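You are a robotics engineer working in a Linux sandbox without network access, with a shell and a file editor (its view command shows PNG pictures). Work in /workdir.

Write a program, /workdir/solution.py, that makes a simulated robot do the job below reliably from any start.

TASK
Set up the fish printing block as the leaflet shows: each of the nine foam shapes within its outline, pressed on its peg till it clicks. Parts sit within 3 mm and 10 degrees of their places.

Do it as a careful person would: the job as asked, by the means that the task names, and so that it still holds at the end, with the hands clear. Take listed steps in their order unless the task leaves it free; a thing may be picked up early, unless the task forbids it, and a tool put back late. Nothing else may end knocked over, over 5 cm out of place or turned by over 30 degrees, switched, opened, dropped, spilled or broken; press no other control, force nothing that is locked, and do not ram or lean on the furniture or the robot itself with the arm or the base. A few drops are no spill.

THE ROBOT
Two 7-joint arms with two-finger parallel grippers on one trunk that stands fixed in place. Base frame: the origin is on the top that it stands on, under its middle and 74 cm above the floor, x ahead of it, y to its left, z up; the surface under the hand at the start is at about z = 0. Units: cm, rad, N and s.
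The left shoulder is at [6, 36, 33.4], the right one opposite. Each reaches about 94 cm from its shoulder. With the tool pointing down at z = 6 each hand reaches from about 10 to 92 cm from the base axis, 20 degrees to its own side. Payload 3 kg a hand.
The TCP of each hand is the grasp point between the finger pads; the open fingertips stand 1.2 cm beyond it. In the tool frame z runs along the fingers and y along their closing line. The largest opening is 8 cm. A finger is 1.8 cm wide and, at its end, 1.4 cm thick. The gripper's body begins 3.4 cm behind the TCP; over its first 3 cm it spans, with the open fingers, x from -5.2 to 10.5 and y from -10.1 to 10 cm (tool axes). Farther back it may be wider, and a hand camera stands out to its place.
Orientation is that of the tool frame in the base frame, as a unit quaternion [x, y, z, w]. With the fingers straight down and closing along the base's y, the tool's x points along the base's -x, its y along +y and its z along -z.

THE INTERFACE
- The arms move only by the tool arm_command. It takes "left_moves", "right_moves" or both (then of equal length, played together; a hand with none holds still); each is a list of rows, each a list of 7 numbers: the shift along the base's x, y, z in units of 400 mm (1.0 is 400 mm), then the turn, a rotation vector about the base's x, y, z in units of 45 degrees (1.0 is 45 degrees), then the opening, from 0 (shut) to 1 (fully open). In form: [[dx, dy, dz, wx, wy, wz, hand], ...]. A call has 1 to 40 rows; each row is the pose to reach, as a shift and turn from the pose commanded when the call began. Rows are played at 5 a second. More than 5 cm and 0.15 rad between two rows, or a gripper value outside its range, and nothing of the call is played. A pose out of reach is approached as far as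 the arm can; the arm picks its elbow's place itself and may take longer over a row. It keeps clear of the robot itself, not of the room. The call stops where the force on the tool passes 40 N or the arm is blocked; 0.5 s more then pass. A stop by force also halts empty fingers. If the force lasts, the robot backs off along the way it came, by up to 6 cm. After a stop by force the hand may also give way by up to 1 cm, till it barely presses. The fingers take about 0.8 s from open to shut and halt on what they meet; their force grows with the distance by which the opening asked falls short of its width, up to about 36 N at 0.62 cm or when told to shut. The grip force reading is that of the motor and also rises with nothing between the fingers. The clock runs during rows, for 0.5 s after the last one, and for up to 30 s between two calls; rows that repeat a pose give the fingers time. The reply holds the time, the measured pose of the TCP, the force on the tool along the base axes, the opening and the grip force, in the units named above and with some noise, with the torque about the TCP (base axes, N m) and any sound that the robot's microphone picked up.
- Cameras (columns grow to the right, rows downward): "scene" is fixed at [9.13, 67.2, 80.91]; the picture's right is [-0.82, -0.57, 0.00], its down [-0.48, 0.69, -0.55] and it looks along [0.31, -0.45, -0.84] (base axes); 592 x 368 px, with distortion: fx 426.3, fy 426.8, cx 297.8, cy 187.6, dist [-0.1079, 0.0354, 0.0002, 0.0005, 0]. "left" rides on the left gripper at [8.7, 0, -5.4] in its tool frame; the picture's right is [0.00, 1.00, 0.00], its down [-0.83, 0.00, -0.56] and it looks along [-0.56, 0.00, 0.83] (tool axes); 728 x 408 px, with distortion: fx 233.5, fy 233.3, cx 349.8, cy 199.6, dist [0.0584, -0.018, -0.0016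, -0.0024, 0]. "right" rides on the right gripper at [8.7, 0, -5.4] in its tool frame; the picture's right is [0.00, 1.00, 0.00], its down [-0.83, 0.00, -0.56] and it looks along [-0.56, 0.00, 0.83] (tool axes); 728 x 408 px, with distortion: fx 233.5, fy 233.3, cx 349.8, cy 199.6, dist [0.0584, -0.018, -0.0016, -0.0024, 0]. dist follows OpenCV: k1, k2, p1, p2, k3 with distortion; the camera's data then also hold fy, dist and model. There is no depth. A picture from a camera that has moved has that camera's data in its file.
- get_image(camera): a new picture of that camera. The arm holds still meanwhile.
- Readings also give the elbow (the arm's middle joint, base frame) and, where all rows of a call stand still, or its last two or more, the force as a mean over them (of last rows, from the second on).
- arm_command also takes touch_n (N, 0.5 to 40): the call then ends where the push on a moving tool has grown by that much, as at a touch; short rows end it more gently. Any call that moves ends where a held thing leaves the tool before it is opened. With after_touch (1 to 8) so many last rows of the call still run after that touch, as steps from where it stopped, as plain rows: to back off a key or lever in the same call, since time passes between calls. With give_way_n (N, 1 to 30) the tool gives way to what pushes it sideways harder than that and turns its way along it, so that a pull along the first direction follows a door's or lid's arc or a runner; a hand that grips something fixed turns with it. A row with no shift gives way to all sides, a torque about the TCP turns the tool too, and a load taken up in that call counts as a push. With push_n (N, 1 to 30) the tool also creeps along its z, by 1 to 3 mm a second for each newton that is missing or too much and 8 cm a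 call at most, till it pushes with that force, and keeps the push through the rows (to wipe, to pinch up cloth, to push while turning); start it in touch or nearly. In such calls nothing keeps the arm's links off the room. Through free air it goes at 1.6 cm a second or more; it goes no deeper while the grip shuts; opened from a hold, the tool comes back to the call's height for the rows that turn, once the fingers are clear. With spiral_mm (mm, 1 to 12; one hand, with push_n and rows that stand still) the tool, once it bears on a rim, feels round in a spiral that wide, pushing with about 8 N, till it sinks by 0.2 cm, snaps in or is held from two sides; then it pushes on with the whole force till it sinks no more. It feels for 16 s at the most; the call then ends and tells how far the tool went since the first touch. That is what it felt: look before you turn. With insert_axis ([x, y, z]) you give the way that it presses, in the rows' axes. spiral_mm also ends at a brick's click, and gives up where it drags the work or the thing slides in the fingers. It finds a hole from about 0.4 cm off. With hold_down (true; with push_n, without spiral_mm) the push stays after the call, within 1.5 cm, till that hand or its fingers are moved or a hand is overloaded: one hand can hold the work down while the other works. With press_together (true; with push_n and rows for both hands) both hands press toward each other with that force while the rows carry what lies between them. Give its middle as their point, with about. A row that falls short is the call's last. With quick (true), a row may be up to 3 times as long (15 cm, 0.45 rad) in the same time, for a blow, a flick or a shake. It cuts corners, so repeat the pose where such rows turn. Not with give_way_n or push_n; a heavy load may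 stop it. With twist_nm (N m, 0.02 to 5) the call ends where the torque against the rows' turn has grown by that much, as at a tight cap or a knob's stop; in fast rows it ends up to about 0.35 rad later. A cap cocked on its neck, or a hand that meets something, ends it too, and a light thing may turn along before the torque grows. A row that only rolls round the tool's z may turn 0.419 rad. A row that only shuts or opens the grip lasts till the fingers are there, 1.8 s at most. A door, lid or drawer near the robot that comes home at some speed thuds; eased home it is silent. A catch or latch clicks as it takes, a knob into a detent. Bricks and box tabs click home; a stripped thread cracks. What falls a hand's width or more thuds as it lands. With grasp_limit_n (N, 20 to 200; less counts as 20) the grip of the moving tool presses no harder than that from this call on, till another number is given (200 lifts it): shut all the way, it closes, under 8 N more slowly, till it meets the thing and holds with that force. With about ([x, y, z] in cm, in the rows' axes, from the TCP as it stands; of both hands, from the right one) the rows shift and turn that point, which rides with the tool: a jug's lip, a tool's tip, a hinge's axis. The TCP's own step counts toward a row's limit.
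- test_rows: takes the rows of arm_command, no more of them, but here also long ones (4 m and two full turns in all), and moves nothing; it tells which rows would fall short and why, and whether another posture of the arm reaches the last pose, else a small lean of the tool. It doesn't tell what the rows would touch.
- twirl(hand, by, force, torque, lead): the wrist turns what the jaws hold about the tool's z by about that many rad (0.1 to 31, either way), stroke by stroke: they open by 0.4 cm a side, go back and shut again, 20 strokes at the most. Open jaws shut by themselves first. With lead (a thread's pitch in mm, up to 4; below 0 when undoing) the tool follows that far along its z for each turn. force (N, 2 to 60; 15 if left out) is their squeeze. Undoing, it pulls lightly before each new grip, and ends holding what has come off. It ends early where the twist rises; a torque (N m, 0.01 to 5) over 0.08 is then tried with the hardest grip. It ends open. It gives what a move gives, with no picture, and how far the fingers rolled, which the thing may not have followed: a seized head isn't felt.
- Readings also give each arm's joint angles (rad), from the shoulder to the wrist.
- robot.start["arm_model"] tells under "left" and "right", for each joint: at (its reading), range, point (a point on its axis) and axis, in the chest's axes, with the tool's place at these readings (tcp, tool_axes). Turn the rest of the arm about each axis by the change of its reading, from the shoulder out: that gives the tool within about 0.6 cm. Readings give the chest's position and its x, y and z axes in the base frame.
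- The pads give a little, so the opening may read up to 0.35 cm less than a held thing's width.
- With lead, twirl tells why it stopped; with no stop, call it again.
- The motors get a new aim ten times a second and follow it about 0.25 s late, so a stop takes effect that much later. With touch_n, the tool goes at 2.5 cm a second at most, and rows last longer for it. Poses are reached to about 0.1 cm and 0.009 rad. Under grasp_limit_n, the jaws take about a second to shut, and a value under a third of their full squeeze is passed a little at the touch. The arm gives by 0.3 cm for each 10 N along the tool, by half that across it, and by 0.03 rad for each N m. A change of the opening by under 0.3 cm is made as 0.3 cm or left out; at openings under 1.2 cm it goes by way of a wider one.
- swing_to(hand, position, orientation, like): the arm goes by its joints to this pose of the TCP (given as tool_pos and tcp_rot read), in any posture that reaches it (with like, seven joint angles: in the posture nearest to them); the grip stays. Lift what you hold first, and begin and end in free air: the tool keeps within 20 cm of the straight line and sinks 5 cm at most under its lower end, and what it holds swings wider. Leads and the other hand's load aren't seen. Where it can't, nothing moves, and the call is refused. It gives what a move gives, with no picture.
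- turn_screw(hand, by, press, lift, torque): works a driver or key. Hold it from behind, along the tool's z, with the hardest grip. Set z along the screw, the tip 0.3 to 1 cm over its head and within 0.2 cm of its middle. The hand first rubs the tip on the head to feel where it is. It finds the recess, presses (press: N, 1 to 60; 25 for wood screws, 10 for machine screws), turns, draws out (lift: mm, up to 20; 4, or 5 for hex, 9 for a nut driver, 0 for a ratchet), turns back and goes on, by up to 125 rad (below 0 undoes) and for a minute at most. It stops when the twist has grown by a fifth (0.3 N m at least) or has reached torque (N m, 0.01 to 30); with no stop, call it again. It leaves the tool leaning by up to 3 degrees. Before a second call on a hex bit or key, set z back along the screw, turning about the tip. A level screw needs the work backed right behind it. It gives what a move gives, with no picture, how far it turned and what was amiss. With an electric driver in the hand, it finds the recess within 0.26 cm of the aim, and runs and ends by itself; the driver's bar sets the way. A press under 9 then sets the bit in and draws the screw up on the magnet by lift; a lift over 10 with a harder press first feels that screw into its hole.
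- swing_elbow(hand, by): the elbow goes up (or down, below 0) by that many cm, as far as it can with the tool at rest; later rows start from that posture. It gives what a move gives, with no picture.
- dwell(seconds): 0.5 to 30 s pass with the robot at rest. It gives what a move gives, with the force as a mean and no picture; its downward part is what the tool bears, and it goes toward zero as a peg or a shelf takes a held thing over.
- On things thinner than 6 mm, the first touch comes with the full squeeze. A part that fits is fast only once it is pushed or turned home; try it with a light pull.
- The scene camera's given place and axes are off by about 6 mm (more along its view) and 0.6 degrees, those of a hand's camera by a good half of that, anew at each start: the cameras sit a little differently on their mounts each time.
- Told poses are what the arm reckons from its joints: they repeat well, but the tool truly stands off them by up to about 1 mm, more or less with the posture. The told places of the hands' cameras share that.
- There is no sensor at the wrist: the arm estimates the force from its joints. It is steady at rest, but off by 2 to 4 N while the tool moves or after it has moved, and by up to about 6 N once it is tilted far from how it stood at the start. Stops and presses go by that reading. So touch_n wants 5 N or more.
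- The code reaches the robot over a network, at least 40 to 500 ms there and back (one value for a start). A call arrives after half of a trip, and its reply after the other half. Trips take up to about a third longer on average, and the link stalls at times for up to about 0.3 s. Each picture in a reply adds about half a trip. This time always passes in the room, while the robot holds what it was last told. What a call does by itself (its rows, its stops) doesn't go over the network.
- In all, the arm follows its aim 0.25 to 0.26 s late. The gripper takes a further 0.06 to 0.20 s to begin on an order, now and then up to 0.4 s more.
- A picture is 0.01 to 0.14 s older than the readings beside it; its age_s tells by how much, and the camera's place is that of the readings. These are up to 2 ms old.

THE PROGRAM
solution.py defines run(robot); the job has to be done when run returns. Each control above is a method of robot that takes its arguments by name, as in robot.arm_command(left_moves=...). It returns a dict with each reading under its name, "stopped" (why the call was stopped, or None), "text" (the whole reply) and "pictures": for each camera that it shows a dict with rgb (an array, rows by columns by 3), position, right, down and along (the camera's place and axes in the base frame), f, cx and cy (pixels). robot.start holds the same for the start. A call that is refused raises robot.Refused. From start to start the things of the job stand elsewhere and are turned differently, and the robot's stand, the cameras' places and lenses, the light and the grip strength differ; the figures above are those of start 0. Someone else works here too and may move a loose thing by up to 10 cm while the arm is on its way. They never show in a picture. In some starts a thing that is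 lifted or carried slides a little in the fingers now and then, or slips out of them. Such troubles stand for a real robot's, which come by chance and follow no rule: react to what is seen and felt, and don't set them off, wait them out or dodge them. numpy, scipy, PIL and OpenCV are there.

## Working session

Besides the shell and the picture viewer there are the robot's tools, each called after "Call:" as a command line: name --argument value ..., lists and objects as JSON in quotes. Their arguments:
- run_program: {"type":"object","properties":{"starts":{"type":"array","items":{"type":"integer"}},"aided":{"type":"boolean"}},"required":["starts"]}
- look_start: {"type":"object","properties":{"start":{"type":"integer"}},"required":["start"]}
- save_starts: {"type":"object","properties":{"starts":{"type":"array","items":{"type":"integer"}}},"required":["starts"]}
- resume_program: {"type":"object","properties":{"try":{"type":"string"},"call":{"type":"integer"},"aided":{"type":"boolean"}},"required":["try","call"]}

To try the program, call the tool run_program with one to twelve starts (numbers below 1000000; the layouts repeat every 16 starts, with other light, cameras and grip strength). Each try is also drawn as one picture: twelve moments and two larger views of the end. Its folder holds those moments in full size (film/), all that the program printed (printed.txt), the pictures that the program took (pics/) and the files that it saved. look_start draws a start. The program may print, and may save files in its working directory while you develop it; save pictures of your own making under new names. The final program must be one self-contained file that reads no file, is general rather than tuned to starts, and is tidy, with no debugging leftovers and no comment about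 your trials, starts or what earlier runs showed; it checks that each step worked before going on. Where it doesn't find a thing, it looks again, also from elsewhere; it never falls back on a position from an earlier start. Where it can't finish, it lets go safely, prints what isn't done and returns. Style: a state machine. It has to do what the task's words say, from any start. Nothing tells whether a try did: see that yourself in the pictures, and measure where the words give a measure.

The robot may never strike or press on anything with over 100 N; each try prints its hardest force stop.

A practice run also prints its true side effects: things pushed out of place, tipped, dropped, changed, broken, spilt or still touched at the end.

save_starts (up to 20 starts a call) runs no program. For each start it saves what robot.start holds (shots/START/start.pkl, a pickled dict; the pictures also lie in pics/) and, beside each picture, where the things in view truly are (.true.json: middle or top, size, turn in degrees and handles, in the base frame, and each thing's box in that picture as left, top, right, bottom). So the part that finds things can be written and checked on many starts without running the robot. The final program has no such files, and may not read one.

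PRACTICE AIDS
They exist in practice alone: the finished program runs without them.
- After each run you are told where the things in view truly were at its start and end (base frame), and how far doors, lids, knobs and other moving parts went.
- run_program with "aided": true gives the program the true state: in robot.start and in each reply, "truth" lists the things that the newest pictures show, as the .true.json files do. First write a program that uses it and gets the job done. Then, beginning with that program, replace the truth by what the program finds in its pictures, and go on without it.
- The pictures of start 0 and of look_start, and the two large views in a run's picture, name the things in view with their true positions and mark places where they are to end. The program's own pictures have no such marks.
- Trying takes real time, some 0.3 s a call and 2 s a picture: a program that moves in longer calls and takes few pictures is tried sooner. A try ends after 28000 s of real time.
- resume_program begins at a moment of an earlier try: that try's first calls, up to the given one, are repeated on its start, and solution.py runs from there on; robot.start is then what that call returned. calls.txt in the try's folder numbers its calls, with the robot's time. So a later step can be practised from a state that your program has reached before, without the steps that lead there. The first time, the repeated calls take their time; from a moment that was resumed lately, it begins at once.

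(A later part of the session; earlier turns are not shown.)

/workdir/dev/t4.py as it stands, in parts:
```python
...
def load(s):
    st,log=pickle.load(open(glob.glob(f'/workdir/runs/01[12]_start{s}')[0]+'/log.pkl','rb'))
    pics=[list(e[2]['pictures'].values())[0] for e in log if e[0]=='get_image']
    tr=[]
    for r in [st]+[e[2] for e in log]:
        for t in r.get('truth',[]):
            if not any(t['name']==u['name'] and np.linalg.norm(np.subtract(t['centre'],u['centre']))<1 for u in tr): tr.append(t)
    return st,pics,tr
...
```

Call:
run_program --starts '[2,3,4,5]' --aided true

```text
start 2: the program ran to its end; ended at 439 s after 368 calls; force stops 0; side effects: none; picture: runs/015_start2/film.png
truly, at the start (base frame, cm): printing block middle [38.1, 1.3, 1.7], turned -86.0 degrees; fish head middle [13.6, -13.1, 0.9], turned 134.0 degrees; yellow stripe middle [43.6, 26.0, 0.9], turned 52.0 degrees; red stripe middle [30.1, -19.9, 0.9], turned -128.0 degrees; green stripe middle [18.2, 0.5, 0.9], turned -174.0 degrees; fish tail middle [26.0, 31.8, 0.9], turned -116.0 degrees; large fin middle [45.5, -25.3, 0.9], turned -11.0 degrees; small fin middle [51.0, 35.2, 0.9], turned -49.0 degrees; bubble middle [24.5, -0.7, 0.9], turned -102.0 degrees; bubble middle [30.0, -26.5, 0.9], turned 25.0 degrees; printing block leaflet middle [66.6, 5.8, 13.3], turned -94.0 degrees
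truly, at the end (base frame, cm): printing block middle [38.2, 1.3, 1.7], turned -86.0 degrees; fish head middle [37.7, 7.9, 3.5], turned -84.0 degrees; yellow stripe middle [46.3, 23.5, 1.4], turned 173.0 degrees; red stripe middle [38.2, 1.3, 3.5], turned -86.0 degrees; green stripe middle [38.4, -2.4, 3.5], turned -86.0 degrees; fish tail middle [38.7, -6.9, 3.5], turned -86.0 degrees; large fin middle [42.9, 1.2, 3.5], turned -86.0 degrees; small fin middle [33.6, 0.6, 3.5], turned 94.0 degrees; bubble middle [40.5, 12.5, 3.5], turned -67.0 degrees; bubble middle [43.4, 9.5, 3.5], turned 63.0 degrees
pproach
   pic 282
 334.1 lying: sure True share 0.88
 334.1 grasp
   pic 286
 339.5 held: share 0.69 shift [0.06 0.04]
 339.5 carry
 344.5 align
   pic 289
 344.5 block moved [-0.07 -0.01 -0.08]
 344.5 held: share 0.74 shift [ 0.03 -0.05]
   pic 292
 346.9 block moved [ 0.02 -0.02  0.01]
 346.9 held: share 0.82 shift [ 0.01 -0.  ]
 348.0 lower
 349.8 lowered [0.01 0.03 0.6 ] push 2.5 nudge (0, 0)
   pic 295
 349.8 held: share 0.84 shift [-0.08 -0.04]
 352.2 check_seat
   pic 299
 353.2 seat: share 0.65 [0.14 0.14] [ 1.6 -0.2  0.2]
 353.2 press
   301 arm_c l t 357.4 [42.82, 1.12, 5.7] F [1.5, -0.3, 0.8] op 0.0 25.2 {'stopped in row 7 (left hand)': 'the force on the tool changed by as much as was asked; the commanded p'}
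   306 arm_c l t 361.6 [42.86, 1.1, 5.54] F [-6.3, 7.1, 24.3] op 0.0 26.0 {'heard': 'snap'}
 361.6 pressed: snap push 24.3 height -0.04
 364.2 choose
 364.2 bubble: left cost 0.2 aside False at [24.4 -0.8]
 364.2 approach
   pic 311
 372.0 lying: sure True share 0.93
 372.0 grasp
   pic 315
 376.8 held: share 0.69 shift [ 0.03 -0.01]
 376.8 carry
 380.5 align
   pic 318
 380.5 block moved [-0.01  0.04  0.01]
 380.5 held: share 0.75 shift [ 0.02 -0.01]
   pic 321
 383.1 block moved [-0.01 -0.03  0.02]
 383.1 held: share 0.78 shift [-0.03 -0.01]
 384.1 lower
 385.9 lowered [ 0.03 -0.04  0.44] push 0.2 nudge (0, 0)
   pic 324
 385.9 held: share 0.62 shift [-0.01 -0.05]
 388.7 check_seat
   pic 328
 390.3 seat: share 0.64 [ 0.06 -0.1 ] [ 0.4 -0.7 -0. ]
 390.3 press
   334 arm_c l t 397.4 [40.49, 12.45, 5.57] F [-4.9, 2.1, 23.2] op 0.0 25.9 {'heard': 'snap'}
 397.4 pressed: snap push 23.2 height -0.08
 400.0 choose
 400.0 bubble: left cost 0.4 aside False at [ 29.8 -26.7]
 400.0 approach
   pic 338
 403.6 lying: sure True share 0.80
 403.6 grasp
   pic 342
 408.3 held: share 0.75 shift [-0.05 -0.03]
 408.3 carry
 413.1 align
   pic 345
 413.1 block moved [ 0.05  0.05 -0.03]
 413.1 held: share 0.88 shift [-0.07 -0.07]
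   pic 348
 415.6 block moved [ 0.   -0.01 -0.01]
 415.6 held: share 0.78 shift [0.03 0.03]
 416.6 lower
 418.2 lowered [-0.02  0.    0.69] push 6.3 nudge (0, 0)
   pic 351
 418.2 held: share 0.69 shift [-0.01  0.03]
 421.1 check_seat
   pic 355
 422.1 seat: share 0.71 [-0.    0.15] [ 0. -0.  0.]
 422.1 press
   361 arm_c l t 429.2 [43.45, 9.34, 5.55] F [-4.2, 1.0, 20.4] op 0.0 25.6 {'heard': 'snap'}
 429.2 pressed: snap push 20.4 height -0.06
 432.0 choose
 432.0 inspect
   pic 365
 434.5 finish
 438.7 Not done: ['yellow stripe']

start 3: the program ran to its end; ended at 530 s after 428 calls; force stops 0; side effects: none; picture: runs/015_start3/film.png
truly, at the start (base frame, cm): printing block middle [36.9, 0.6, 1.7], turned -97.0 degrees; fish head middle [39.4, -20.8, 0.9], turned -73.0 degrees; yellow stripe middle [39.2, 24.8, 0.9], turned 22.0 degrees; red stripe middle [20.9, -21.1, 0.9], turned -84.0 degrees; green stripe middle [20.2, -9.8, 0.9], turned -121.0 degrees; fish tail middle [20.8, 10.8, 0.9], turned 5.0 degrees; large fin middle [19.9, -0.8, 0.9], turned 22.0 degrees; small fin middle [47.7, 37.2, 0.9], turned -118.0 degrees; bubble middle [50.0, -18.9, 0.9], turned -151.0 degrees; bubble middle [30.1, -39.2, 0.9], turned 13.0 degrees; printing block leaflet middle [65.9, -10.3, 13.3], turned -92.0 degrees
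truly, at the end (base frame, cm): printing block middle [36.9, 0.6, 1.7], turned -96.0 degrees; fish head middle [37.6, 7.2, 3.5], turned -96.0 degrees; yellow stripe middle [37.2, 3.6, 3.5], turned -96.0 degrees; red stripe middle [36.9, 0.6, 3.5], turned -96.0 degrees; green stripe middle [36.5, -3.0, 3.5], turned -96.0 degrees; fish tail middle [36.0, -7.6, 3.5], turned -97.0 degrees; large fin middle [41.5, -0.4, 3.5], turned 84.0 degrees; small fin middle [32.3, 0.7, 3.5], turned -97.0 degrees; bubble middle [41.2, 11.2, 3.5], turned -128.0 degrees; bubble middle [43.5, 7.7, 3.5], turned 72.0 degrees
cover
   pic 348
 427.7 carry
 431.3 set_down
   352 arm_c l t 434.6 [41.02, 23.97, 1.64] F [-0.3, 0.5, 0.0] op 2.53 29.2 {'stopped in row 7 (left hand)': 'the force on the tool changed by as much as was asked; the commanded p'}
 437.4 choose
 437.4 bubble: left cost 0.1 aside False at [40.8 24. ]
 437.4 approach
   pic 357
 443.5 lying: sure True share 0.80
 443.5 grasp
   pic 361
 448.4 held: share 0.88 shift [ 0.01 -0.03]
 448.4 carry
 451.8 align
   pic 364
 451.8 block moved [-0.03  0.03 -0.01]
 451.8 held: share 0.00 shift [0. 0.]
 451.8 Setback in align: the part has slid in the fingers
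 451.8 recover
   pic 366
 452.9 carry
 455.9 set_down
   370 arm_c l t 459.0 [41.01, 24.02, 2.18] F [0.9, 0.2, -0.4] op 2.5 28.6 {'stopped in row 7 (left hand)': 'the force on the tool changed by as much as was asked; the commanded p'}
 461.7 choose
 461.7 bubble: left cost 0.1 aside False at [41. 24.]
 461.7 approach
   pic 375
 465.1 lying: sure True share 0.79
 465.1 grasp
   pic 379
 470.0 held: share 0.84 shift [ 0.05 -0.02]
 470.0 carry
 473.7 align
   pic 382
 473.7 block moved [0.   0.02 0.01]
 473.7 held: share 0.47 shift [-0.05 -0.15]
   pic 385
 476.3 block moved [-0.01 -0.02 -0.01]
 476.3 held: share 0.50 shift [0.02 0.03]
 477.5 lower
 479.5 lowered [ 0.02 -0.11  0.49] push 1.4 nudge (0, 0)
   pic 388
 479.5 held: share 0.31 shift [0.02 0.03]
 479.5 Setback in lower: the part has slid in the fingers
 479.5 recover
   pic 390
 480.8 carry
 483.9 set_down
   394 arm_c l t 487.0 [41.04, 23.99, 1.87] F [-1.2, -0.3, 0.8] op 2.5 28.9 {'stopped in row 6 (left hand)': 'the force on the tool changed by as much as was asked; the commanded p'}
 489.9 choose
 489.9 bubble: left cost 0.1 aside False at [41.2 24. ]
 489.9 approach
   pic 399
 492.8 lying: sure True share 0.82
 492.8 grasp
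   pic 403
 497.7 held: share 0.88 shift [-0.01  0.06]
 497.7 carry
 501.1 align
   pic 406
 501.1 block moved [0.07 0.05 0.05]
 501.1 held: share 0.84 shift [0.06 0.04]
   pic 409
 503.5 block moved [ 0.03  0.04 -0.01]
 503.5 held: share 0.75 shift [-0.   -0.02]
 504.7 lower
 506.6 lowered [0.03 0.03 0.63] push 6.7 nudge (0, 0)
   pic 412
 506.6 held: share 0.78 shift [-0.04 -0.02]
 509.6 check_seat
   pic 416
 511.2 seat: share 0.71 [0.04 0.01] [-0.3 -1.6 -0. ]
 511.2 press
   421 arm_c l t 517.8 [43.38, 7.73, 5.53] F [-5.3, 2.8, 19.2] op 0.0 21.7 {'heard': 'snap'}
 517.8 pressed: snap push 19.2 height 0.02
 520.5 choose
 520.5 inspect
   pic 426
 526.9 finish
 530.3 Not done: []

start 4: the program ran to its end; ended at 321 s after 310 calls; force stops 1, the hardest at 40 N; side effects: fb flipper is still touched; picture: runs/015_start4/film.png
truly, at the start (base frame, cm): printing block middle [26.0, -2.1, 1.7], turned -121.0 degrees; fish head middle [27.5, -29.2, 0.9], turned 83.0 degrees; yellow stripe middle [48.3, 18.4, 0.9], turned -164.0 degrees; red stripe middle [49.1, -40.6, 0.9], turned -48.0 degrees; green stripe middle [17.2, 22.2, 0.9], turned -150.0 degrees; fish tail middle [62.2, 22.7, 0.9], turned 100.0 degrees; large fin middle [34.3, -35.0, 0.9], turned -78.0 degrees; small fin middle [30.3, 32.7, 0.9], turned 135.0 degrees; bubble middle [23.7, -36.5, 0.9], turned -97.0 degrees; bubble middle [49.0, -16.6, 0.9], turned 48.0 degrees; printing block leaflet middle [66.4, -11.4, 13.3], turned -91.0 degrees
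truly, at the end (base frame, cm): printing block middle [26.0, -2.2, 1.7], turned -121.0 degrees; fish head middle [29.4, 3.5, 3.5], turned -121.0 degrees; yellow stripe middle [27.6, 0.5, 3.5], turned -121.0 degrees; red stripe middle [26.0, -2.2, 3.5], turned 59.0 degrees; green stripe middle [24.1, -5.3, 3.5], turned -121.0 degrees; fish tail middle [21.7, -9.2, 3.5], turned -121.0 degrees; large fin middle [34.3, -35.0, 0.9], turned -78.0 degrees; small fin middle [34.1, 16.4, 12.3], turned 167.0 degrees; bubble middle [23.7, -36.5, 0.9], turned -97.0 degrees; bubble middle [49.0, -16.6, 0.9], turned 48.0 degrees; printing block leaflet middle [66.4, -11.4, 13.3], turned -91.0 degrees
 far': '1, the hardest at 40 N'}
   REFUSED swing_to it found no way there; nothing moved
 310.1 Setback in carry: swing_to was refused: it found no way there; nothing moved
 310.1 recover
   288 arm_c l t 311.0 [33.8, 17.06, 13.05] F [-0.2, 0.3, -0.6] op 2.44 43.8 {'stops so far': '1, the hardest at 40 N'}
   pic 289
 311.0 carry
 311.0 no glide
   290 arm_c l t 312.1 [33.8, 17.05, 13.05] F [-0.2, 0.3, -0.6] op 2.44 43.9 {'stops so far': '1, the hardest at 40 N'}
   REFUSED swing_to it found no way there; nothing moved
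 312.1 Setback in carry: swing_to was refused: it found no way there; nothing moved
 312.1 recover
   292 arm_c l t 313.0 [33.8, 17.06, 13.05] F [-0.2, 0.3, -0.6] op 2.44 43.9 {'stops so far': '1, the hardest at 40 N'}
   pic 293
 313.0 carry
 313.0 no glide
   294 arm_c l t 314.1 [33.8, 17.06, 13.05] F [-0.2, 0.3, -0.6] op 2.44 43.9 {'stops so far': '1, the hardest at 40 N'}
   REFUSED swing_to it found no way there; nothing moved
 314.1 Setback in carry: swing_to was refused: it found no way there; nothing moved
 314.1 recover
   296 arm_c l t 315.0 [33.8, 17.06, 13.05] F [-0.2, 0.3, -0.6] op 2.44 44.0 {'stops so far': '1, the hardest at 40 N'}
   pic 297
 315.0 carry
 315.0 no glide
   298 arm_c l t 316.1 [33.8, 17.06, 13.05] F [-0.2, 0.3, -0.6] op 2.44 44.0 {'stops so far': '1, the hardest at 40 N'}
   REFUSED swing_to it found no way there; nothing moved
 316.1 Setback in carry: swing_to was refused: it found no way there; nothing moved
 316.1 recover
   300 arm_c l t 317.0 [33.8, 17.06, 13.05] F [-0.1, 0.3, -0.6] op 2.44 44.2 {'stops so far': '1, the hardest at 40 N'}
   pic 301
 317.0 carry
 317.0 no glide
   302 arm_c l t 318.1 [33.8, 17.06, 13.05] F [-0.2, 0.3, -0.6] op 2.44 43.7 {'stops so far': '1, the hardest at 40 N'}
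   REFUSED swing_to it found no way there; nothing moved
 318.1 Setback in carry: swing_to was refused: it found no way there; nothing moved
 318.1 recover
   304 arm_c l t 319.0 [33.8, 17.06, 13.05] F [-0.1, 0.3, -0.6] op 2.44 44.0 {'stops so far': '1, the hardest at 40 N'}
   pic 305
 319.0 carry
 319.0 no glide
   306 arm_c l t 320.1 [33.8, 17.06, 13.05] F [-0.1, 0.3, -0.6] op 2.44 44.0 {'stops so far': '1, the hardest at 40 N'}
   REFUSED swing_to it found no way there; nothing moved
 320.1 Setback in carry: swing_to was refused: it found no way there; nothing moved
 320.1 recover
   308 arm_c l t 321.0 [33.8, 17.06, 13.05] F [-0.2, 0.3, -0.6] op 2.44 44.3 {'stops so far': '1, the hardest at 40 N'}
   pic 309

start 5: the program ran to its end; ended at 1777 s after 1440 calls; force stops 0; side effects: none; picture: runs/015_start5/film.png
truly, at the start (base frame, cm): printing block middle [25.4, 9.5, 1.7], turned 35.0 degrees; fish head middle [49.1, -19.2, 0.9], turned -47.0 degrees; yellow stripe middle [46.4, 30.5, 0.9], turned -140.0 degrees; red stripe middle [37.6, -19.5, 0.9], turned 164.0 degrees; green stripe middle [29.6, 29.8, 0.9], turned -132.0 degrees; fish tail middle [46.7, 14.1, 0.9], turned -90.0 degrees; large fin middle [41.5, -33.2, 0.9], turned 41.0 degrees; small fin middle [38.6, 29.2, 0.9], turned -7.0 degrees; bubble middle [22.0, -17.3, 0.9], turned 146.0 degrees; bubble middle [51.0, -27.5, 0.9], turned 46.0 degrees; printing block leaflet middle [66.7, -5.3, 13.3], turned -95.0 degrees
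truly, at the end (base frame, cm): printing block middle [23.8, -0.2, 1.7], turned 32.0 degrees; fish head middle [29.5, -10.1, 1.1], turned 10.0 degrees; yellow stripe middle [44.0, 3.0, 0.9], turned 46.0 degrees; red stripe middle [41.1, -14.9, 0.9], turned -180.0 degrees; green stripe middle [29.8, 28.6, 0.9], turned -140.0 degrees; fish tail middle [38.2, -3.4, 2.5], turned 7.0 degrees; large fin middle [40.8, -33.6, 0.9], turned 47.0 degrees; small fin middle [37.2, 28.7, 0.9], turned -8.0 degrees; bubble middle [46.6, 16.1, 0.9], turned 127.0 degrees; bubble middle [51.0, -27.5, 0.9], turned 46.0 degrees
e at [47.1 16.8]
1661.1 approach
   pic 1358
1666.1 lying: sure True share 0.72
1666.1 grasp
   pic 1362
1671.1 held: share 0.00 shift [0. 0.]
1671.1 Setback in grasp: the part does not sit well between the fingers
1671.1 recover
   pic 1365
1674.9 choose
1674.9 bubble: right cost 0.2 aside False at [47.2 16.9]
1674.9 approach
   pic 1368
1680.0 lying: sure True share 0.79
1680.0 grasp
   pic 1372
1684.8 held: share 0.00 shift [0. 0.]
1684.8 Setback in grasp: the part does not sit well between the fingers
1684.8 recover
   pic 1375
1688.2 choose
1688.2 bubble: right cost 0.2 aside False at [47.  16.5]
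1688.2 approach
   pic 1378
1693.2 lying: sure True share 0.76
1693.2 grasp
   pic 1382
1698.0 held: share 0.00 shift [0. 0.]
1698.0 Setback in grasp: the part does not sit well between the fingers
1698.0 recover
   pic 1385
1701.4 choose
1701.4 bubble: right cost 0.2 aside False at [47.2 16.6]
1701.4 approach
   pic 1388
1706.3 lying: sure True share 0.79
1706.3 grasp
   pic 1392
1711.1 held: share 0.00 shift [0. 0.]
1711.1 Setback in grasp: the part does not sit well between the fingers
1711.1 recover
   pic 1395
1714.5 choose
1714.5 bubble: right cost 0.2 aside False at [47.  16.3]
1714.5 approach
   pic 1398
1719.7 lying: sure True share 0.76
1719.7 grasp
   pic 1402
1724.5 held: share 0.00 shift [0. 0.]
1724.5 Setback in grasp: the part does not sit well between the fingers
1724.5 recover
   pic 1405
1728.0 choose
1728.0 bubble: right cost 0.2 aside False at [47.2 16.3]
1728.0 approach
   pic 1408
1733.2 lying: sure True share 0.79
1733.2 grasp
   pic 1412
1738.0 held: share 0.00 shift [-0.03  0.06]
1738.0 Setback in grasp: the part does not sit well between the fingers
1738.0 recover
   pic 1415
1741.7 choose
1741.7 bubble: right cost 0.2 aside False at [47. 16.]
1741.7 approach
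   pic 1418
1746.8 lying: sure True share 0.72
1746.8 grasp
   pic 1422
1751.5 held: share 0.00 shift [0. 0.]
1751.5 Setback in grasp: the part does not sit well between the fingers
1751.5 recover
   pic 1425
1755.0 choose
1755.0 bubble: right cost 0.2 aside False at [47.1 16.1]
1755.0 approach
   pic 1428
1760.2 lying: sure True share 0.82
1760.2 grasp
   pic 1432
1765.0 held: share 0.00 shift [0. 0.]
1765.0 Setback in grasp: the part does not sit well between the fingers
1765.0 recover
   pic 1435
1768.5 choose
1768.5 inspect
   pic 1437
1772.7 finish
1777.3 Not done: ['head', 'tail', 'yellow stripe', 'red stripe', 'green stripe', 'small fin', 'large fin', 'bubble', 'bubble']
```

```bash
cd /workdir; grep -v "pic " runs/015_start5/printed.txt | head -70 | cut -c1-200
```

```text
   0.0 clear_hands
   4.1 survey
  15.7 calibrate
  26.6 mount [ 0.02 -0.36 -0.94] level 0.05 misfit 0.11 views 3
  43.9 Setback in calibrate: the block did not show well enough
  43.9 recover
  46.4 choose
  46.4 head: left cost inf aside True at [ 49.5 -19.7]
  46.4 approach
  55.9 lying: sure True share 0.98
  55.9 grasp
  60.6 held: share 0.94 shift [-0.07 -0.  ]
  60.6 carry
  63.8 set_down
  69.0 choose
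  69.0 head: left cost 0.4 aside False at [41.  -8.9]
  69.0 approach
  71.6 lying: sure True share 1.00
  71.6 grasp
  76.9 held: share 0.92 shift [-0.14  0.07]
  76.9 carry
  81.7 align
  81.7 Setback in align: the block is not where it was
  81.7 recover
  82.8 carry
  85.7 set_down
   65 arm_c l t 87.7 [28.63, -9.26, 4.31] F [-2.3, 0.4, -0.5] op 3.45 35.1 {'stopped in row 3 (left hand)': 'the force on the tool changed by as much as was asked; the commanded p'}
  90.1 choose
  90.1 head: left cost 0.2 aside False at [28.8 -9. ]
  90.1 approach
  92.8 lying: sure False share 0.58
  92.8 Setback in approach: the head does not lie as expected
  92.8 recover
  95.1 choose
  95.1 head: left cost 0.2 aside False at [ 29.8 -10.3]
  95.1 approach
  97.2 lying: sure False share 0.51
  97.2 Setback in approach: the head does not lie as expected
  97.2 recover
  99.5 choose
  99.5 head: left cost 0.3 aside False at [ 29.9 -10.3]
  99.5 approach
 101.1 lying: sure False share 0.48
 101.1 Setback in approach: the head does not lie as expected
 101.1 recover
 103.3 choose
 103.3 head: left cost 0.6 aside False at [ 30.  -10.3]
 103.3 approach
 105.7 lying: sure False share 0.52
 105.7 Setback in approach: the head does not lie as expected
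 105.7 recover
 107.9 choose
 107.9 head: left cost 0.3 aside False at [ 29.9 -10.3]
 107.9 approach
 110.0 lying: sure False share 0.55
 110.0 Setback in approach: the head does not lie as expected
 110.0 recover
 112.2 choose
 112.2 head: left cost 0.6 aside False at [ 30.  -10.3]
 112.2 approach
 114.4 lying: sure False share 0.45
 114.4 Setback in approach: the head does not lie as expected
 114.4 recover
 116.6 choose
 116.6 head: left cost 0.3 aside False at [ 29.9 -10.4]
 116.6 approach
 118.8 lying: sure False share 0.48
 118.8 Setback in approach: the head does not lie as expected
 118.8 recover
 121.0 choose
```

```bash
cd /workdir; grep -n -A28 "small fin" runs/015_start4/printed.txt | head -60 | cut -c1-250; echo; sed -n '/yellow/,/red stripe/p' runs/015_start2/printed.txt | head -60| cut -c1-200
```

```text
186: 246.7 small fin: right cost 1.4 aside False at [30.4 32.6]
187- 246.7 approach
188-   197 swing r t 248.8 [28.36, 16.55, 14.66] F [-0.8, -0.3, -1.7] op 7.99 0.0 {'stops so far': '1, the hardest at 40 N'}
189-   REFUSED swing_to it found no way there; nothing moved
190- 248.8 Setback in approach: swing_to was refused: it found no way there; nothing moved
191- 248.8 recover
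192-   199 arm_c r t 249.9 [28.37, 16.52, 14.68] F [-0.2, -0.4, -1.3] op 7.99 0.2 {'stops so far': '1, the hardest at 40 N'}
193-   200 arm_c r t 250.7 [28.37, 16.52, 14.68] F [-0.4, -0.3, -1.5] op 7.99 0.0 {'stops so far': '1, the hardest at 40 N'}
194-   pic 201
195- 250.7 choose
196: 250.7 small fin: right cost 1.4 aside False at [30.4 32.6]
197- 250.7 approach
198-   202 swing r t 254.0 [30.48, 25.46, 13.51] F [0.4, -2.3, 1.5] op 7.99 0.1 {'stops so far': '1, the hardest at 40 N'}
199-   REFUSED swing_to it found no way there; nothing moved
200- 254.0 Setback in approach: swing_to was refused: it found no way there; nothing moved
201- 254.0 recover
202-   204 arm_c r t 255.1 [30.5, 25.45, 13.52] F [0.2, -2.1, 1.3] op 7.99 0.0 {'stops so far': '1, the hardest at 40 N'}
203-   205 arm_c r t 256.2 [30.58, 25.45, 13.99] F [-0.4, 1.4, 0.0] op 7.99 0.0 {'stops so far': '1, the hardest at 40 N'}
204-   pic 206
205- 256.2 choose
206: 256.2 small fin: left cost 2.8 aside False at [30.3 32.6]
207- 256.2 approach
208-   207 swing r t 259.2 [57.12, -15.3, 36.61] F [1.2, 1.3, -0.6] op 7.99 0.1 {'stops so far': '1, the hardest at 40 N'}
209-   208 swing r t 261.9 [39.08, -51.04, 49.98] F [-0.9, 0.3, 0.9] op 7.99 0.0 {'stops so far': '1, the hardest at 40 N'}
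210-   209 swing l t 263.9 [52.21, 57.97, 37.77] F [-0.2, 0.8, -1.7] op 7.99 0.0 {'stops so far': '1, the hardest at 40 N'}
211-   210 swing l t 265.9 [55.16, 39.58, 21.09] F [-0.1, -0.2, 0.2] op 7.99 0.1 {'stops so far': '1, the hardest at 40 N'}
212-   211 swing l t 267.9 [30.38, 33.09, 11.57] F [0.6, 1.0, -0.2] op 7.99 0.1 {'stops so far': '1, the hardest at 40 N'}
213-   pic 212
214- 267.9 lying: sure True share 1.00
215- 267.9 grasp
216-   213 arm_c l t 269.4 [30.37, 33.16, 4.89] F [-0.6, -0.2, 0.5] op 4.88 0.1 {'stops so far': '1, the hardest at 40 N'}
217-   214 arm_c l t 271.3 [30.42, 33.1, 1.78] F [-1.1, -0.2, -0.9] op 4.88 0.2 {'stops so far': '1, the hardest at 40 N'}
218-   215 arm_c l t 272.5 [30.42, 33.09, 1.79] F [-1.0, -0.2, -1.0] op 2.44 43.9 {'stops so far': '1, the hardest at 40 N'}
219-   pic 216
220- 272.5 held: share 0.96 shift [-0.08  0.05]
221- 272.5 carry
222- 272.5 no glide
223-   217 arm_c l t 274.3 [30.33, 33.19, 11.46] F [0.0, 0.3, -1.1] op 2.44 44.1 {'stops so far': '1, the hardest at 40 N'}
224-   218 swing l t 276.1 [33.81, 17.05, 13.08] F [-0.2, 0.4, -0.4] op 2.44 43.6 {'stops so far': '1, the hardest at 40 N'}
225-   REFUSED swing_to it found no way there; nothing moved
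226- 276.1 Setback in carry: swing_to was refused: it found no way there; nothing moved
227- 276.1 recover
228-   220 arm_c l t 277.0 [33.8, 17.05, 13.05] F [-0.2, 0.3, -0.6] op 2.44 43.5 {'stops so far': '1, the hardest at 40 N'}
229-   pic 221
230- 277.0 carry
231- 277.0 no glide
232-   222 arm_c l t 278.1 [33.8, 17.06, 13.05] F [-0.2, 0.3, -0.6] op 2.44 43.6 {'stops so far': '1, the hardest at 40 N'}
233-   REFUSED swing_to it found no way there; nothing moved
234- 278.1 Setback in carry: swing_to was refused: it found no way there; nothing moved

 130.6 yellow stripe: right cost 0.6 aside False at [43.5 26. ]
 130.6 approach
   pic 98
 134.3 lying: sure True share 0.72
 134.3 grasp
   pic 102
 140.1 held: share 0.91 shift [-0.03 -0.02]
 140.1 carry
   104 arm_c r t 143.7 [43.93, 22.56, 7.17] F [0.6, -0.2, 0.9] op 0.0 23.9 {'stopped in row 6 (right hand)': 'the held thing left the tool; the commanded pose is now the measured o'}
 143.7 Setback in carry: stopped in row 6 (right hand): the held thing left the tool; the commanded pose is now the measured one
 143.7 recover
   pic 105
   pic 108
 146.5 choose
 146.5 yellow stripe: right cost 0.3 aside False at [45.8 23.5]
 146.5 approach
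   pic 110
 148.6 lying: sure False share 0.21
 148.6 Setback in approach: the yellow stripe does not lie as expected
 148.6 recover
   pic 113
 150.9 choose
 150.9 yellow stripe: right cost 0.4 aside False at [46.2 23.6]
 150.9 approach
   pic 116
 157.0 lying: sure False share 0.85
 157.0 Setback in approach: the yellow stripe does not lie as expected
 157.0 recover
   pic 119
 159.2 choose
 159.2 yellow stripe: left cost 0.5 aside False at [46.7 23.3]
 159.2 approach
   pic 123
 166.0 lying: sure False share 0.26
 166.0 Setback in approach: the yellow stripe does not lie as expected
 166.0 recover
   pic 126
 168.4 choose
 168.4 yellow stripe: left cost 0.2 aside False at [46.7 23.2]
 168.4 approach
   pic 128
 169.6 lying: sure False share 0.36
 169.6 Setback in approach: the yellow stripe does not lie as expected
 169.6 recover
   pic 131
 171.8 choose
 171.8 yellow stripe: left cost 0.2 aside False at [46.7 23.3]
 171.8 approach
   pic 133
 173.0 lying: sure False share 0.61
 173.0 Setback in approach: the yellow stripe does not lie as expected
 173.0 recover
   pic 136
 175.2 choose
 175.2 yellow stripe: left cost 0.2 aside False at [46.7 23.3]
 175.2 approach
   pic 138
 176.3 lying: sure False share 0.38
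 176.3 Setback in approach: the yellow stripe does not lie as expected
 176.3 recover
```

View /workdir/runs/015_start5/film.png

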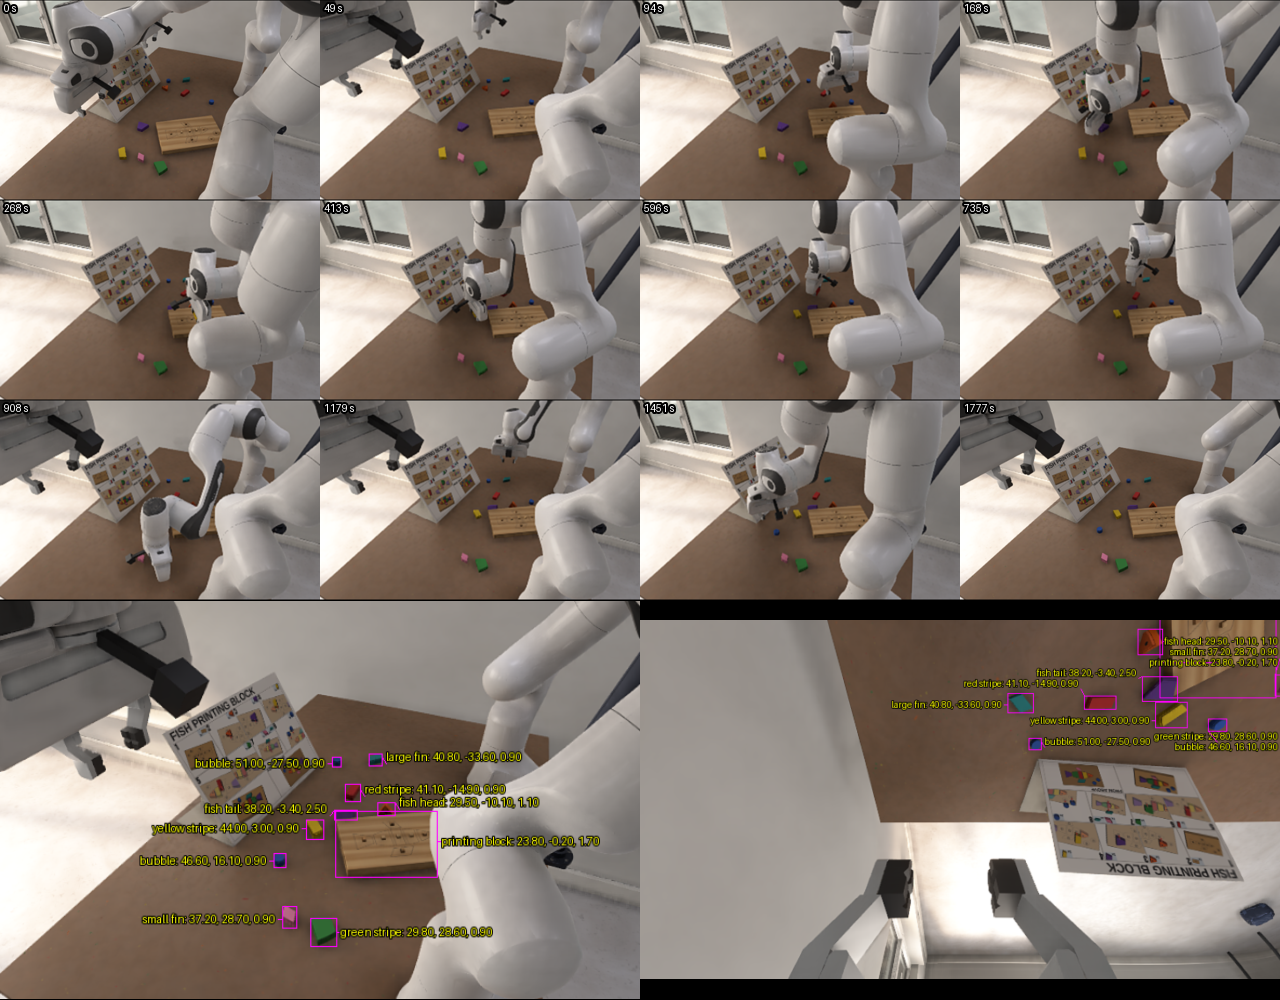

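```bash
cd /workdir; python - <<'E'
import pickle
s,l=pickle.load(open('/workdir/runs/015_start5/log.pkl','rb'))
for i,(n,k,r) in enumerate(l[:45]):
    if isinstance(r,str): print(i,n,r); continue
    b=[(t['centre'],t['yaw']) for t in r.get('truth',[]) if t['name']=='printing block']
    print(i,n,k.get('hand',k.get('camera','')),r.get('t'),r.get('left_tool_pos'),r.get('right_tool_pos'),b)
E
grep -n -B12 -A12 -m1 "hardest" runs/015_start4/printed.txt | cut -c1-330
```

```text
0 arm_command  1.2 [46.37, 35.78, 37.51] [53.8, -10.88, 31.21] [([25.4, 9.5, 1.7], 35.0)]
1 arm_command  2.4 [46.37, 35.78, 37.5] [50.82, -10.84, 37.55] [([25.4, 9.5, 1.7], 35.0)]
2 swing_to left 4.1 [38.99, 50.98, 50.01] [50.78, -10.88, 37.5] [([25.4, 9.5, 1.7], 35.0)]
3 swing_to right 5.9 [38.98, 50.97, 50.01] [28.56, -14.01, 35.95] [([25.4, 9.5, 1.7], 35.0)]
4 get_image right None None None [([25.4, 9.5, 1.7], 35.0)]
5 swing_to right 7.7 [38.98, 50.99, 50.02] [32.06, -18.02, 38.63] [([25.4, 9.5, 1.7], 35.0)]
6 get_image right None None None [([25.4, 9.5, 1.7], 35.0)]
7 swing_to right 10.4 [38.98, 50.98, 50.02] [38.98, -51.03, 50.0] [([25.4, 9.5, 1.7], 35.0)]
8 swing_to left 12.2 [39.76, 30.06, 43.16] [38.99, -51.0, 49.98] [([25.4, 9.5, 1.7], 35.0)]
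9 swing_to left 13.9 [28.55, 13.99, 35.9] [39.0, -51.0, 49.98] [([25.4, 9.5, 1.7], 35.0)]
10 get_image left None None None [([25.4, 9.5, 1.7], 35.0)]
11 swing_to left 15.7 [32.04, 18.0, 38.66] [39.01, -51.01, 49.98] [([25.4, 9.5, 1.7], 35.0)]
12 get_image left None None None [([25.4, 9.5, 1.7], 35.0)]
13 swing_to left 18.7 [29.31, 9.99, 14.27] [39.0, -51.0, 49.98] [([25.4, 9.5, 1.7], 35.0)]
14 get_image left None None None [([25.4, 9.5, 1.7], 35.0)]
15 swing_to left 21.2 [25.54, 9.42, 11.27] [39.0, -50.99, 49.98] [([25.4, 9.5, 1.7], 35.0)]
16 get_image left None None None [([25.4, 9.5, 1.7], 35.0)]
17 swing_to left 24.3 [25.54, 10.63, 11.3] [39.0, -50.99, 49.98] [([25.4, 9.5, 1.7], 35.0)]
18 get_image left None None None [([25.4, 9.5, 1.7], 35.0)]
19 swing_to left 26.6 [24.95, 10.0, 10.4] [39.0, -50.99, 49.98] [([23.8, -0.2, 1.7], 32.0)]
20 get_image left None None None [([23.8, -0.2, 1.7], 32.0)]
21 swing_to left 29.2 [45.42, 25.74, 27.96] [39.02, -50.98, 49.98] [([23.8, -0.2, 1.7], 32.0)]
22 swing_to left 31.1 [38.96, 51.01, 49.97] [39.02, -50.98, 49.99] [([23.8, -0.2, 1.7], 32.0)]
23 swing_to right 32.9 [38.96, 51.05, 49.98] [50.28, -19.59, 34.12] [([23.8, -0.2, 1.7], 32.0)]
24 swing_to right 34.9 [38.98, 51.0, 49.97] [29.37, 9.53, 14.21] [([23.8, -0.2, 1.7], 32.0)]
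25 get_image right None None None [([23.8, -0.2, 1.7], 32.0)]
26 swing_to right 37.6 [39.0, 50.97, 49.97] [25.6, 8.98, 11.27] [([23.8, -0.2, 1.7], 32.0)]
27 get_image right None None None [([23.8, -0.2, 1.7], 32.0)]
28 swing_to right 41.1 [39.0, 50.97, 49.97] [25.67, 10.11, 11.24] [([23.8, -0.2, 1.7], 32.0)]
29 get_image right None None None [([23.8, -0.2, 1.7], 32.0)]
30 swing_to right 43.9 [39.0, 50.97, 49.97] [25.01, 9.54, 10.46] [([23.8, -0.2, 1.7], 32.0)]
31 get_image right None None None [([23.8, -0.2, 1.7], 32.0)]
32 arm_command  45.3 [39.0, 50.97, 49.97] [25.0, 9.54, 10.46] [([23.8, -0.2, 1.7], 32.0)]
33 arm_command  46.4 [39.0, 50.97, 49.97] [25.01, 9.52, 13.96] [([23.8, -0.2, 1.7], 32.0)]
34 get_image right None None None [([23.8, -0.2, 1.7], 32.0)]
35 swing_to right 49.1 [39.0, 50.95, 49.98] [50.01, -18.84, 33.0] [([23.8, -0.2, 1.7], 32.0)]
36 swing_to right 51.3 [39.0, 50.96, 49.99] [38.96, -51.04, 49.99] [([23.8, -0.2, 1.7], 32.0)]
37 swing_to left 54.1 [55.33, 2.37, 26.07] [38.99, -51.01, 49.99] [([23.8, -0.2, 1.7], 32.0)]
38 swing_to left 55.9 [49.11, -19.39, 11.73] [38.98, -51.02, 49.99] [([23.8, -0.2, 1.7], 32.0)]
39 get_image left None None None [([23.8, -0.2, 1.7], 32.0)]
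40 arm_command  57.3 [49.05, -19.09, 4.93] [38.98, -51.02, 49.99] [([23.8, -0.2, 1.7], 32.0)]
41 arm_command  59.2 [49.08, -19.11, 1.8] [38.98, -51.02, 49.99] [([23.8, -0.2, 1.7], 32.0)]
42 arm_command  60.6 [49.08, -19.11, 1.81] [38.98, -51.02, 49.99] [([23.8, -0.2, 1.7], 32.0)]
43 get_image left None None None [([23.8, -0.2, 1.7], 32.0)]
44 arm_command  62.2 [49.09, -19.14, 7.47] [38.98, -51.02, 49.99] [([23.8, -0.2, 1.7], 32.0)]
169-   pic 182
170- 230.5 block moved [0.02 0.01 0.01]
171- 230.5 held: share 0.87 shift [0.09 0.05]
172- 231.6 lower
173- 233.4 lowered [-0.04  0.04  0.66] push 4.6 nudge (0, 0)
174-   pic 185
175- 233.4 held: share 0.60 shift [ 0.05 -0.02]
176- 236.3 check_seat
177-   pic 189
178- 237.3 seat: share 0.73 [-0.   -0.01] [ 0.  -1.5 -0. ]
179- 237.3 press
180-   191 arm_c r t 241.6 [24.15, -5.24, 5.68] F [-0.1, -0.2, 3.7] op 0.0 34.0 {'stopped in row 7 (right hand)': 'the force on the tool changed by as much as was asked; the commanded p'}
181:   194 arm_c r t 244.3 [24.15, -5.25, 5.54] F [1.2, 2.1, 2.3] op 0.0 0.1 {'heard': 'snap', 'stops so far': '1, the hardest at 40 N', 'stopped in row 1 (right hand)': 'the force on the tool passed its limit at 40 N (the readings are from '}
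182- 244.3 pressed: snap push 2.3 height 0.08
183-   195 arm_c r t 245.5 [24.12, -5.25, 7.03] F [-1.7, 0.0, 0.7] op 0.0 0.0 {'stops so far': '1, the hardest at 40 N'}
184-   196 arm_c r t 246.7 [24.12, -5.25, 12.49] F [-0.1, -0.3, 0.2] op 7.99 0.1 {'stops so far': '1, the hardest at 40 N'}
185- 246.7 choose
186- 246.7 small fin: right cost 1.4 aside False at [30.4 32.6]
187- 246.7 approach
188-   197 swing r t 248.8 [28.36, 16.55, 14.66] F [-0.8, -0.3, -1.7] op 7.99 0.0 {'stops so far': '1, the hardest at 40 N'}
189-   REFUSED swing_to it found no way there; nothing moved
190- 248.8 Setback in approach: swing_to was refused: it found no way there; nothing moved
191- 248.8 recover
192-   199 arm_c r t 249.9 [28.37, 16.52, 14.68] F [-0.2, -0.4, -1.3] op 7.99 0.2 {'stops so far': '1, the hardest at 40 N'}
193-   200 arm_c r t 250.7 [28.37, 16.52, 14.68] F [-0.4, -0.3, -1.5] op 7.99 0.0 {'stops so far': '1, the hardest at 40 N'}
```

```bash
cd /workdir; python - <<'E'
import pickle,numpy as np,sys
np.set_printoptions(precision=2,suppress=True,linewidth=200)
sys.path.insert(0,'/workdir/dev')
import main as m
s,l=pickle.load(open('/workdir/runs/015_start4/log.pkl','rb'))
for i in range(190,197):
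    n,k,r=l[i]; print(i,r['right_tool_pos'],r['right_ft_force'],r['right_joint angles'],r['stopped'])
print(l[194][2]['text'][:900])
for i in (197,198,202,203,218,219):
    n,k,r=l[i]; print(i,n,k['hand'],np.array(k['position']),np.array(k['orientation']),np.array(k['like']), r if isinstance(r,str) else (r[k['hand']+'_joint angles'],r[k['hand']+'_elbow']))
print(s['arm_model']['left']['range'])
for run in ('015_start2','015_start3','015_start4'):
  s,l=pickle.load(open(f'/workdir/runs/{run}/log.pkl','rb'))
  for i,(n,k,r) in enumerate(l):
    if not isinstance(r,str) and r.get('heard')=='snap':
        h='left' if 'left_moves' in k else 'right'
        j=i
        while 'touch_n' not in l[j][1]: j-=1
        print(run,i,h,[(l[q][2][h+'_tool_pos'][2],l[q][2][h+'_ft_force'][2]) for q in range(j,i+1)], r[h+'_ft_force'])
E
```

```text
190 [24.17, -5.34, 7.51] [-0.8, -0.8, 1.2] [0.634, 0.096, 0.363, 2.843, -0.138, 0.216, -3.033] None
191 [24.15, -5.24, 5.68] [-0.1, -0.2, 3.7] [0.686, 0.176, 0.278, 2.824, -0.278, 0.161, -2.929] stopped in row 7 (right hand): the force on the tool changed by as much as was asked; the commanded pose now lies on the row's line, as far along as the tool got
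192 [24.15, -5.23, 5.68] [1.0, 0.3, 3.7] [0.689, 0.176, 0.274, 2.824, -0.279, 0.161, -2.925] None
193 [24.15, -5.22, 5.65] [-0.2, -3.5, 15.5] [0.689, 0.178, 0.272, 2.824, -0.283, 0.161, -2.922] None
194 [24.15, -5.25, 5.54] [1.2, 2.1, 2.3] [0.696, 0.18, 0.264, 2.824, -0.293, 0.155, -2.911] stopped in row 1 (right hand): the force on the tool passed its limit at 40 N (the readings are from after the stop); the commanded pose is now the measured one
195 [24.12, -5.25, 7.03] [-1.7, 0.0, 0.7] [0.637, 0.119, 0.349, 2.84, -0.19, 0.201, -2.99] None
196 [24.12, -5.25, 12.49] [-0.1, -0.3, 0.2] [0.628, -0.115, 0.442, 2.859, 0.136, 0.396, -3.218] None
t: 244.3
left_tool_pos: [39.01, 51.04, 50.02]
left_tcp_rot: [0.0, 1.0, 0.001, 0.001]
left_ft_force: [-0.1, 0.3, -0.2]
left_ft_torque: [0.19, -0.09, -0.11]
left_opening: 7.99
left_grip_force: 0.1
left_joint angles: [-0.429, -0.609, 0.002, 2.22, 0.0, 1.527, -0.429]
left_elbow: [-4.29, 31.3, 64.01]
right_tool_pos: [24.15, -5.25, 5.54]
right_tcp_rot: [0.873, 0.487, -0.003, 0.0]
right_ft_force: [1.2, 2.1, 2.3]
right_ft_torque: [-0.27, 0.14, -0.05]
right_opening: 0.0
right_grip_force: 0.1
right_joint angles: [0.696, 0.18, 0.264, 2.824, -0.293, 0.155, -2.911]
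right_elbow: [15.0, -25.7, 63.1]
right joints allow a turn about the tool's z of: [6.109, -1.396]
chest position: [0.01, -0.0, 33.38]
chest axes: [[1.0, 0.0, 0.0], [0.0, 1.0, 0.0], [0.0, 0.0, 1.0]]
heard: snap
stops so far: 1, the hardest at 40 N
stopped in row 1 (right hand): the force on the tool passed its limit at 40 N (the readings ar
197 swing_to right [28.41 16.51 14.68] [ 0.84  0.54 -0.03 -0.05] [ 0.93  0.34  0.22  2.15  0.07  0.65 -3.19] ([0.878, 0.344, 0.272, 2.152, 0.04, 0.649, -3.17], [15.9, -20.6, 60.5])
198 swing_to right [30.29 32.15 11.64] [ 0.81  0.59  0.   -0.  ] [ 1.23  0.79 -0.    1.45  0.    0.9  -3.17] it found no way there; nothing moved
202 swing_to right [30.52 25.46 13.51] [ 0.98 -0.19 -0.04 -0.01] [ 1.05  0.58  0.14  1.77  0.02  0.79 -1.6 ] ([1.038, 0.585, 0.15, 1.775, 0.016, 0.782, -1.593], [17.19, -14.51, 55.32])
203 swing_to right [30.57 33.01 11.64] [-0.59  0.81  0.    0.  ] [ 1.23  0.82 -0.    1.39  0.    0.93 -0.03] it found no way there; nothing moved
218 swing_to left [33.85 17.   13.06] [ 0.76 -0.62  0.16  0.04] [ 1.19  0.02 -0.96  2.77 -1.95 -0.25 -2.28] ([1.196, 0.023, -0.969, 2.766, -1.967, -0.25, -2.271], [14.3, 33.49, 64.9])
219 swing_to left [34.09  4.6  13.67] [ 0.93 -0.33  0.17  0.03] [ 1.19  0.01 -0.49  2.76 -0.99  0.07 -2.16] it found no way there; nothing moved
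[[-2.86234, 2.86234], [-1.72788, 1.72788], [-2.86234, 2.86234], [0.10472, 3.03687], [-2.86234, 2.86234], [-0.57596, 3.12414], [-3.64774, 2.07694]]
015_start2 61 left [(5.68, 0.9), (5.67, 5.7), (5.66, 11.0), (5.65, 16.6), (5.57, 21.2)] [-5.2, 3.9, 21.2]
015_start2 93 right [(5.69, 0.6), (5.68, 4.7), (5.66, 10.2), (5.65, 15.7), (5.56, 18.4)] [-4.7, -6.3, 18.4]
015_start2 196 left [(5.69, 1.1), (5.67, 5.3), (5.66, 10.5), (5.65, 14.9), (5.55, 18.2)] [-4.5, 2.9, 18.2]
015_start2 246 left [(5.68, 2.4), (5.66, 7.7), (5.66, 12.4), (5.65, 17.5), (5.54, 22.2)] [-4.7, 4.7, 22.2]
015_start2 277 left [(5.67, 1.5), (5.66, 7.5), (5.65, 13.3), (5.63, 18.4), (5.56, 21.4)] [-3.9, 5.4, 21.4]
015_start2 306 left [(5.7, 0.8), (5.69, 5.4), (5.68, 10.8), (5.68, 16.1), (5.67, 21.3), (5.54, 24.3)] [-6.3, 7.1, 24.3]
015_start2 334 left [(5.67, 1.9), (5.66, 6.6), (5.65, 11.4), (5.64, 17.5), (5.57, 23.2)] [-4.9, 2.1, 23.2]
015_start2 361 left [(5.69, 3.1), (5.68, 6.9), (5.67, 12.3), (5.66, 16.2), (5.55, 20.4)] [-4.2, 1.0, 20.4]
015_start3 56 right [(5.65, 2.6), (5.64, 6.3), (5.63, 10.9), (5.62, 15.4), (5.61, 20.1), (5.55, 23.4)] [-5.2, -4.8, 23.4]
015_start3 83 right [(5.67, 3.6), (5.66, 7.8), (5.65, 14.0), (5.63, 19.4), (5.56, 23.6)] [-4.4, -4.6, 23.6]
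015_start3 114 right [(5.65, 6.6), (5.64, 11.8), (5.63, 18.1), (5.53, 20.3)] [-5.9, -3.5, 20.3]
015_start3 174 left [(5.65, 0.9), (5.64, 5.0), (5.63, 10.4), (5.62, 15.1), (5.52, 18.4)] [-4.7, 2.6, 18.4]
015_start3 226 left [(5.65, 2.3), (5.64, 7.3), (5.63, 12.6), (5.62, 17.6), (5.53, 19.2)] [-3.4, 6.6, 19.2]
015_start3 257 left [(5.65, 0.6), (5.64, 3.9), (5.62, 9.8), (5.61, 14.7), (5.51, 17.6)] [-3.2, 4.9, 17.6]
015_start3 285 left [(5.63, 2.7), (5.62, 9.1), (5.61, 10.8), (5.61, 16.4), (5.6, 20.7), (5.53, 23.4)] [-6.2, 5.8, 23.4]
015_start3 312 left [(5.65, 2.1), (5.64, 8.1), (5.63, 10.9), (5.62, 16.3), (5.52, 19.6)] [-2.9, 4.1, 19.6]
015_start3 421 left [(5.65, 2.5), (5.64, 8.5), (5.62, 13.8), (5.53, 19.2)] [-5.3, 2.8, 19.2]
015_start4 71 left [(5.64, -1.6), (5.63, 3.0), (5.62, 8.8), (5.6, 13.9), (5.55, 18.9)] [-5.3, 5.1, 18.9]
015_start4 101 left [(5.68, 1.0), (5.67, 3.3), (5.66, 8.6), (5.65, 13.2), (5.63, 18.3), (5.55, 22.9)] [-0.6, 7.3, 22.9]
015_start4 127 left [(5.66, 1.4), (5.64, 9.5), (5.63, 11.9), (5.53, 15.0)] [-3.1, 5.6, 15.0]
015_start4 155 right [(5.67, 4.0), (5.65, 10.7), (5.64, 16.8), (5.54, 19.2)] [-2.6, -4.1, 19.2]
015_start4 194 right [(5.68, 3.7), (5.68, 3.7), (5.65, 15.5), (5.54, 2.3)] [1.2, 2.1, 2.3]
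```

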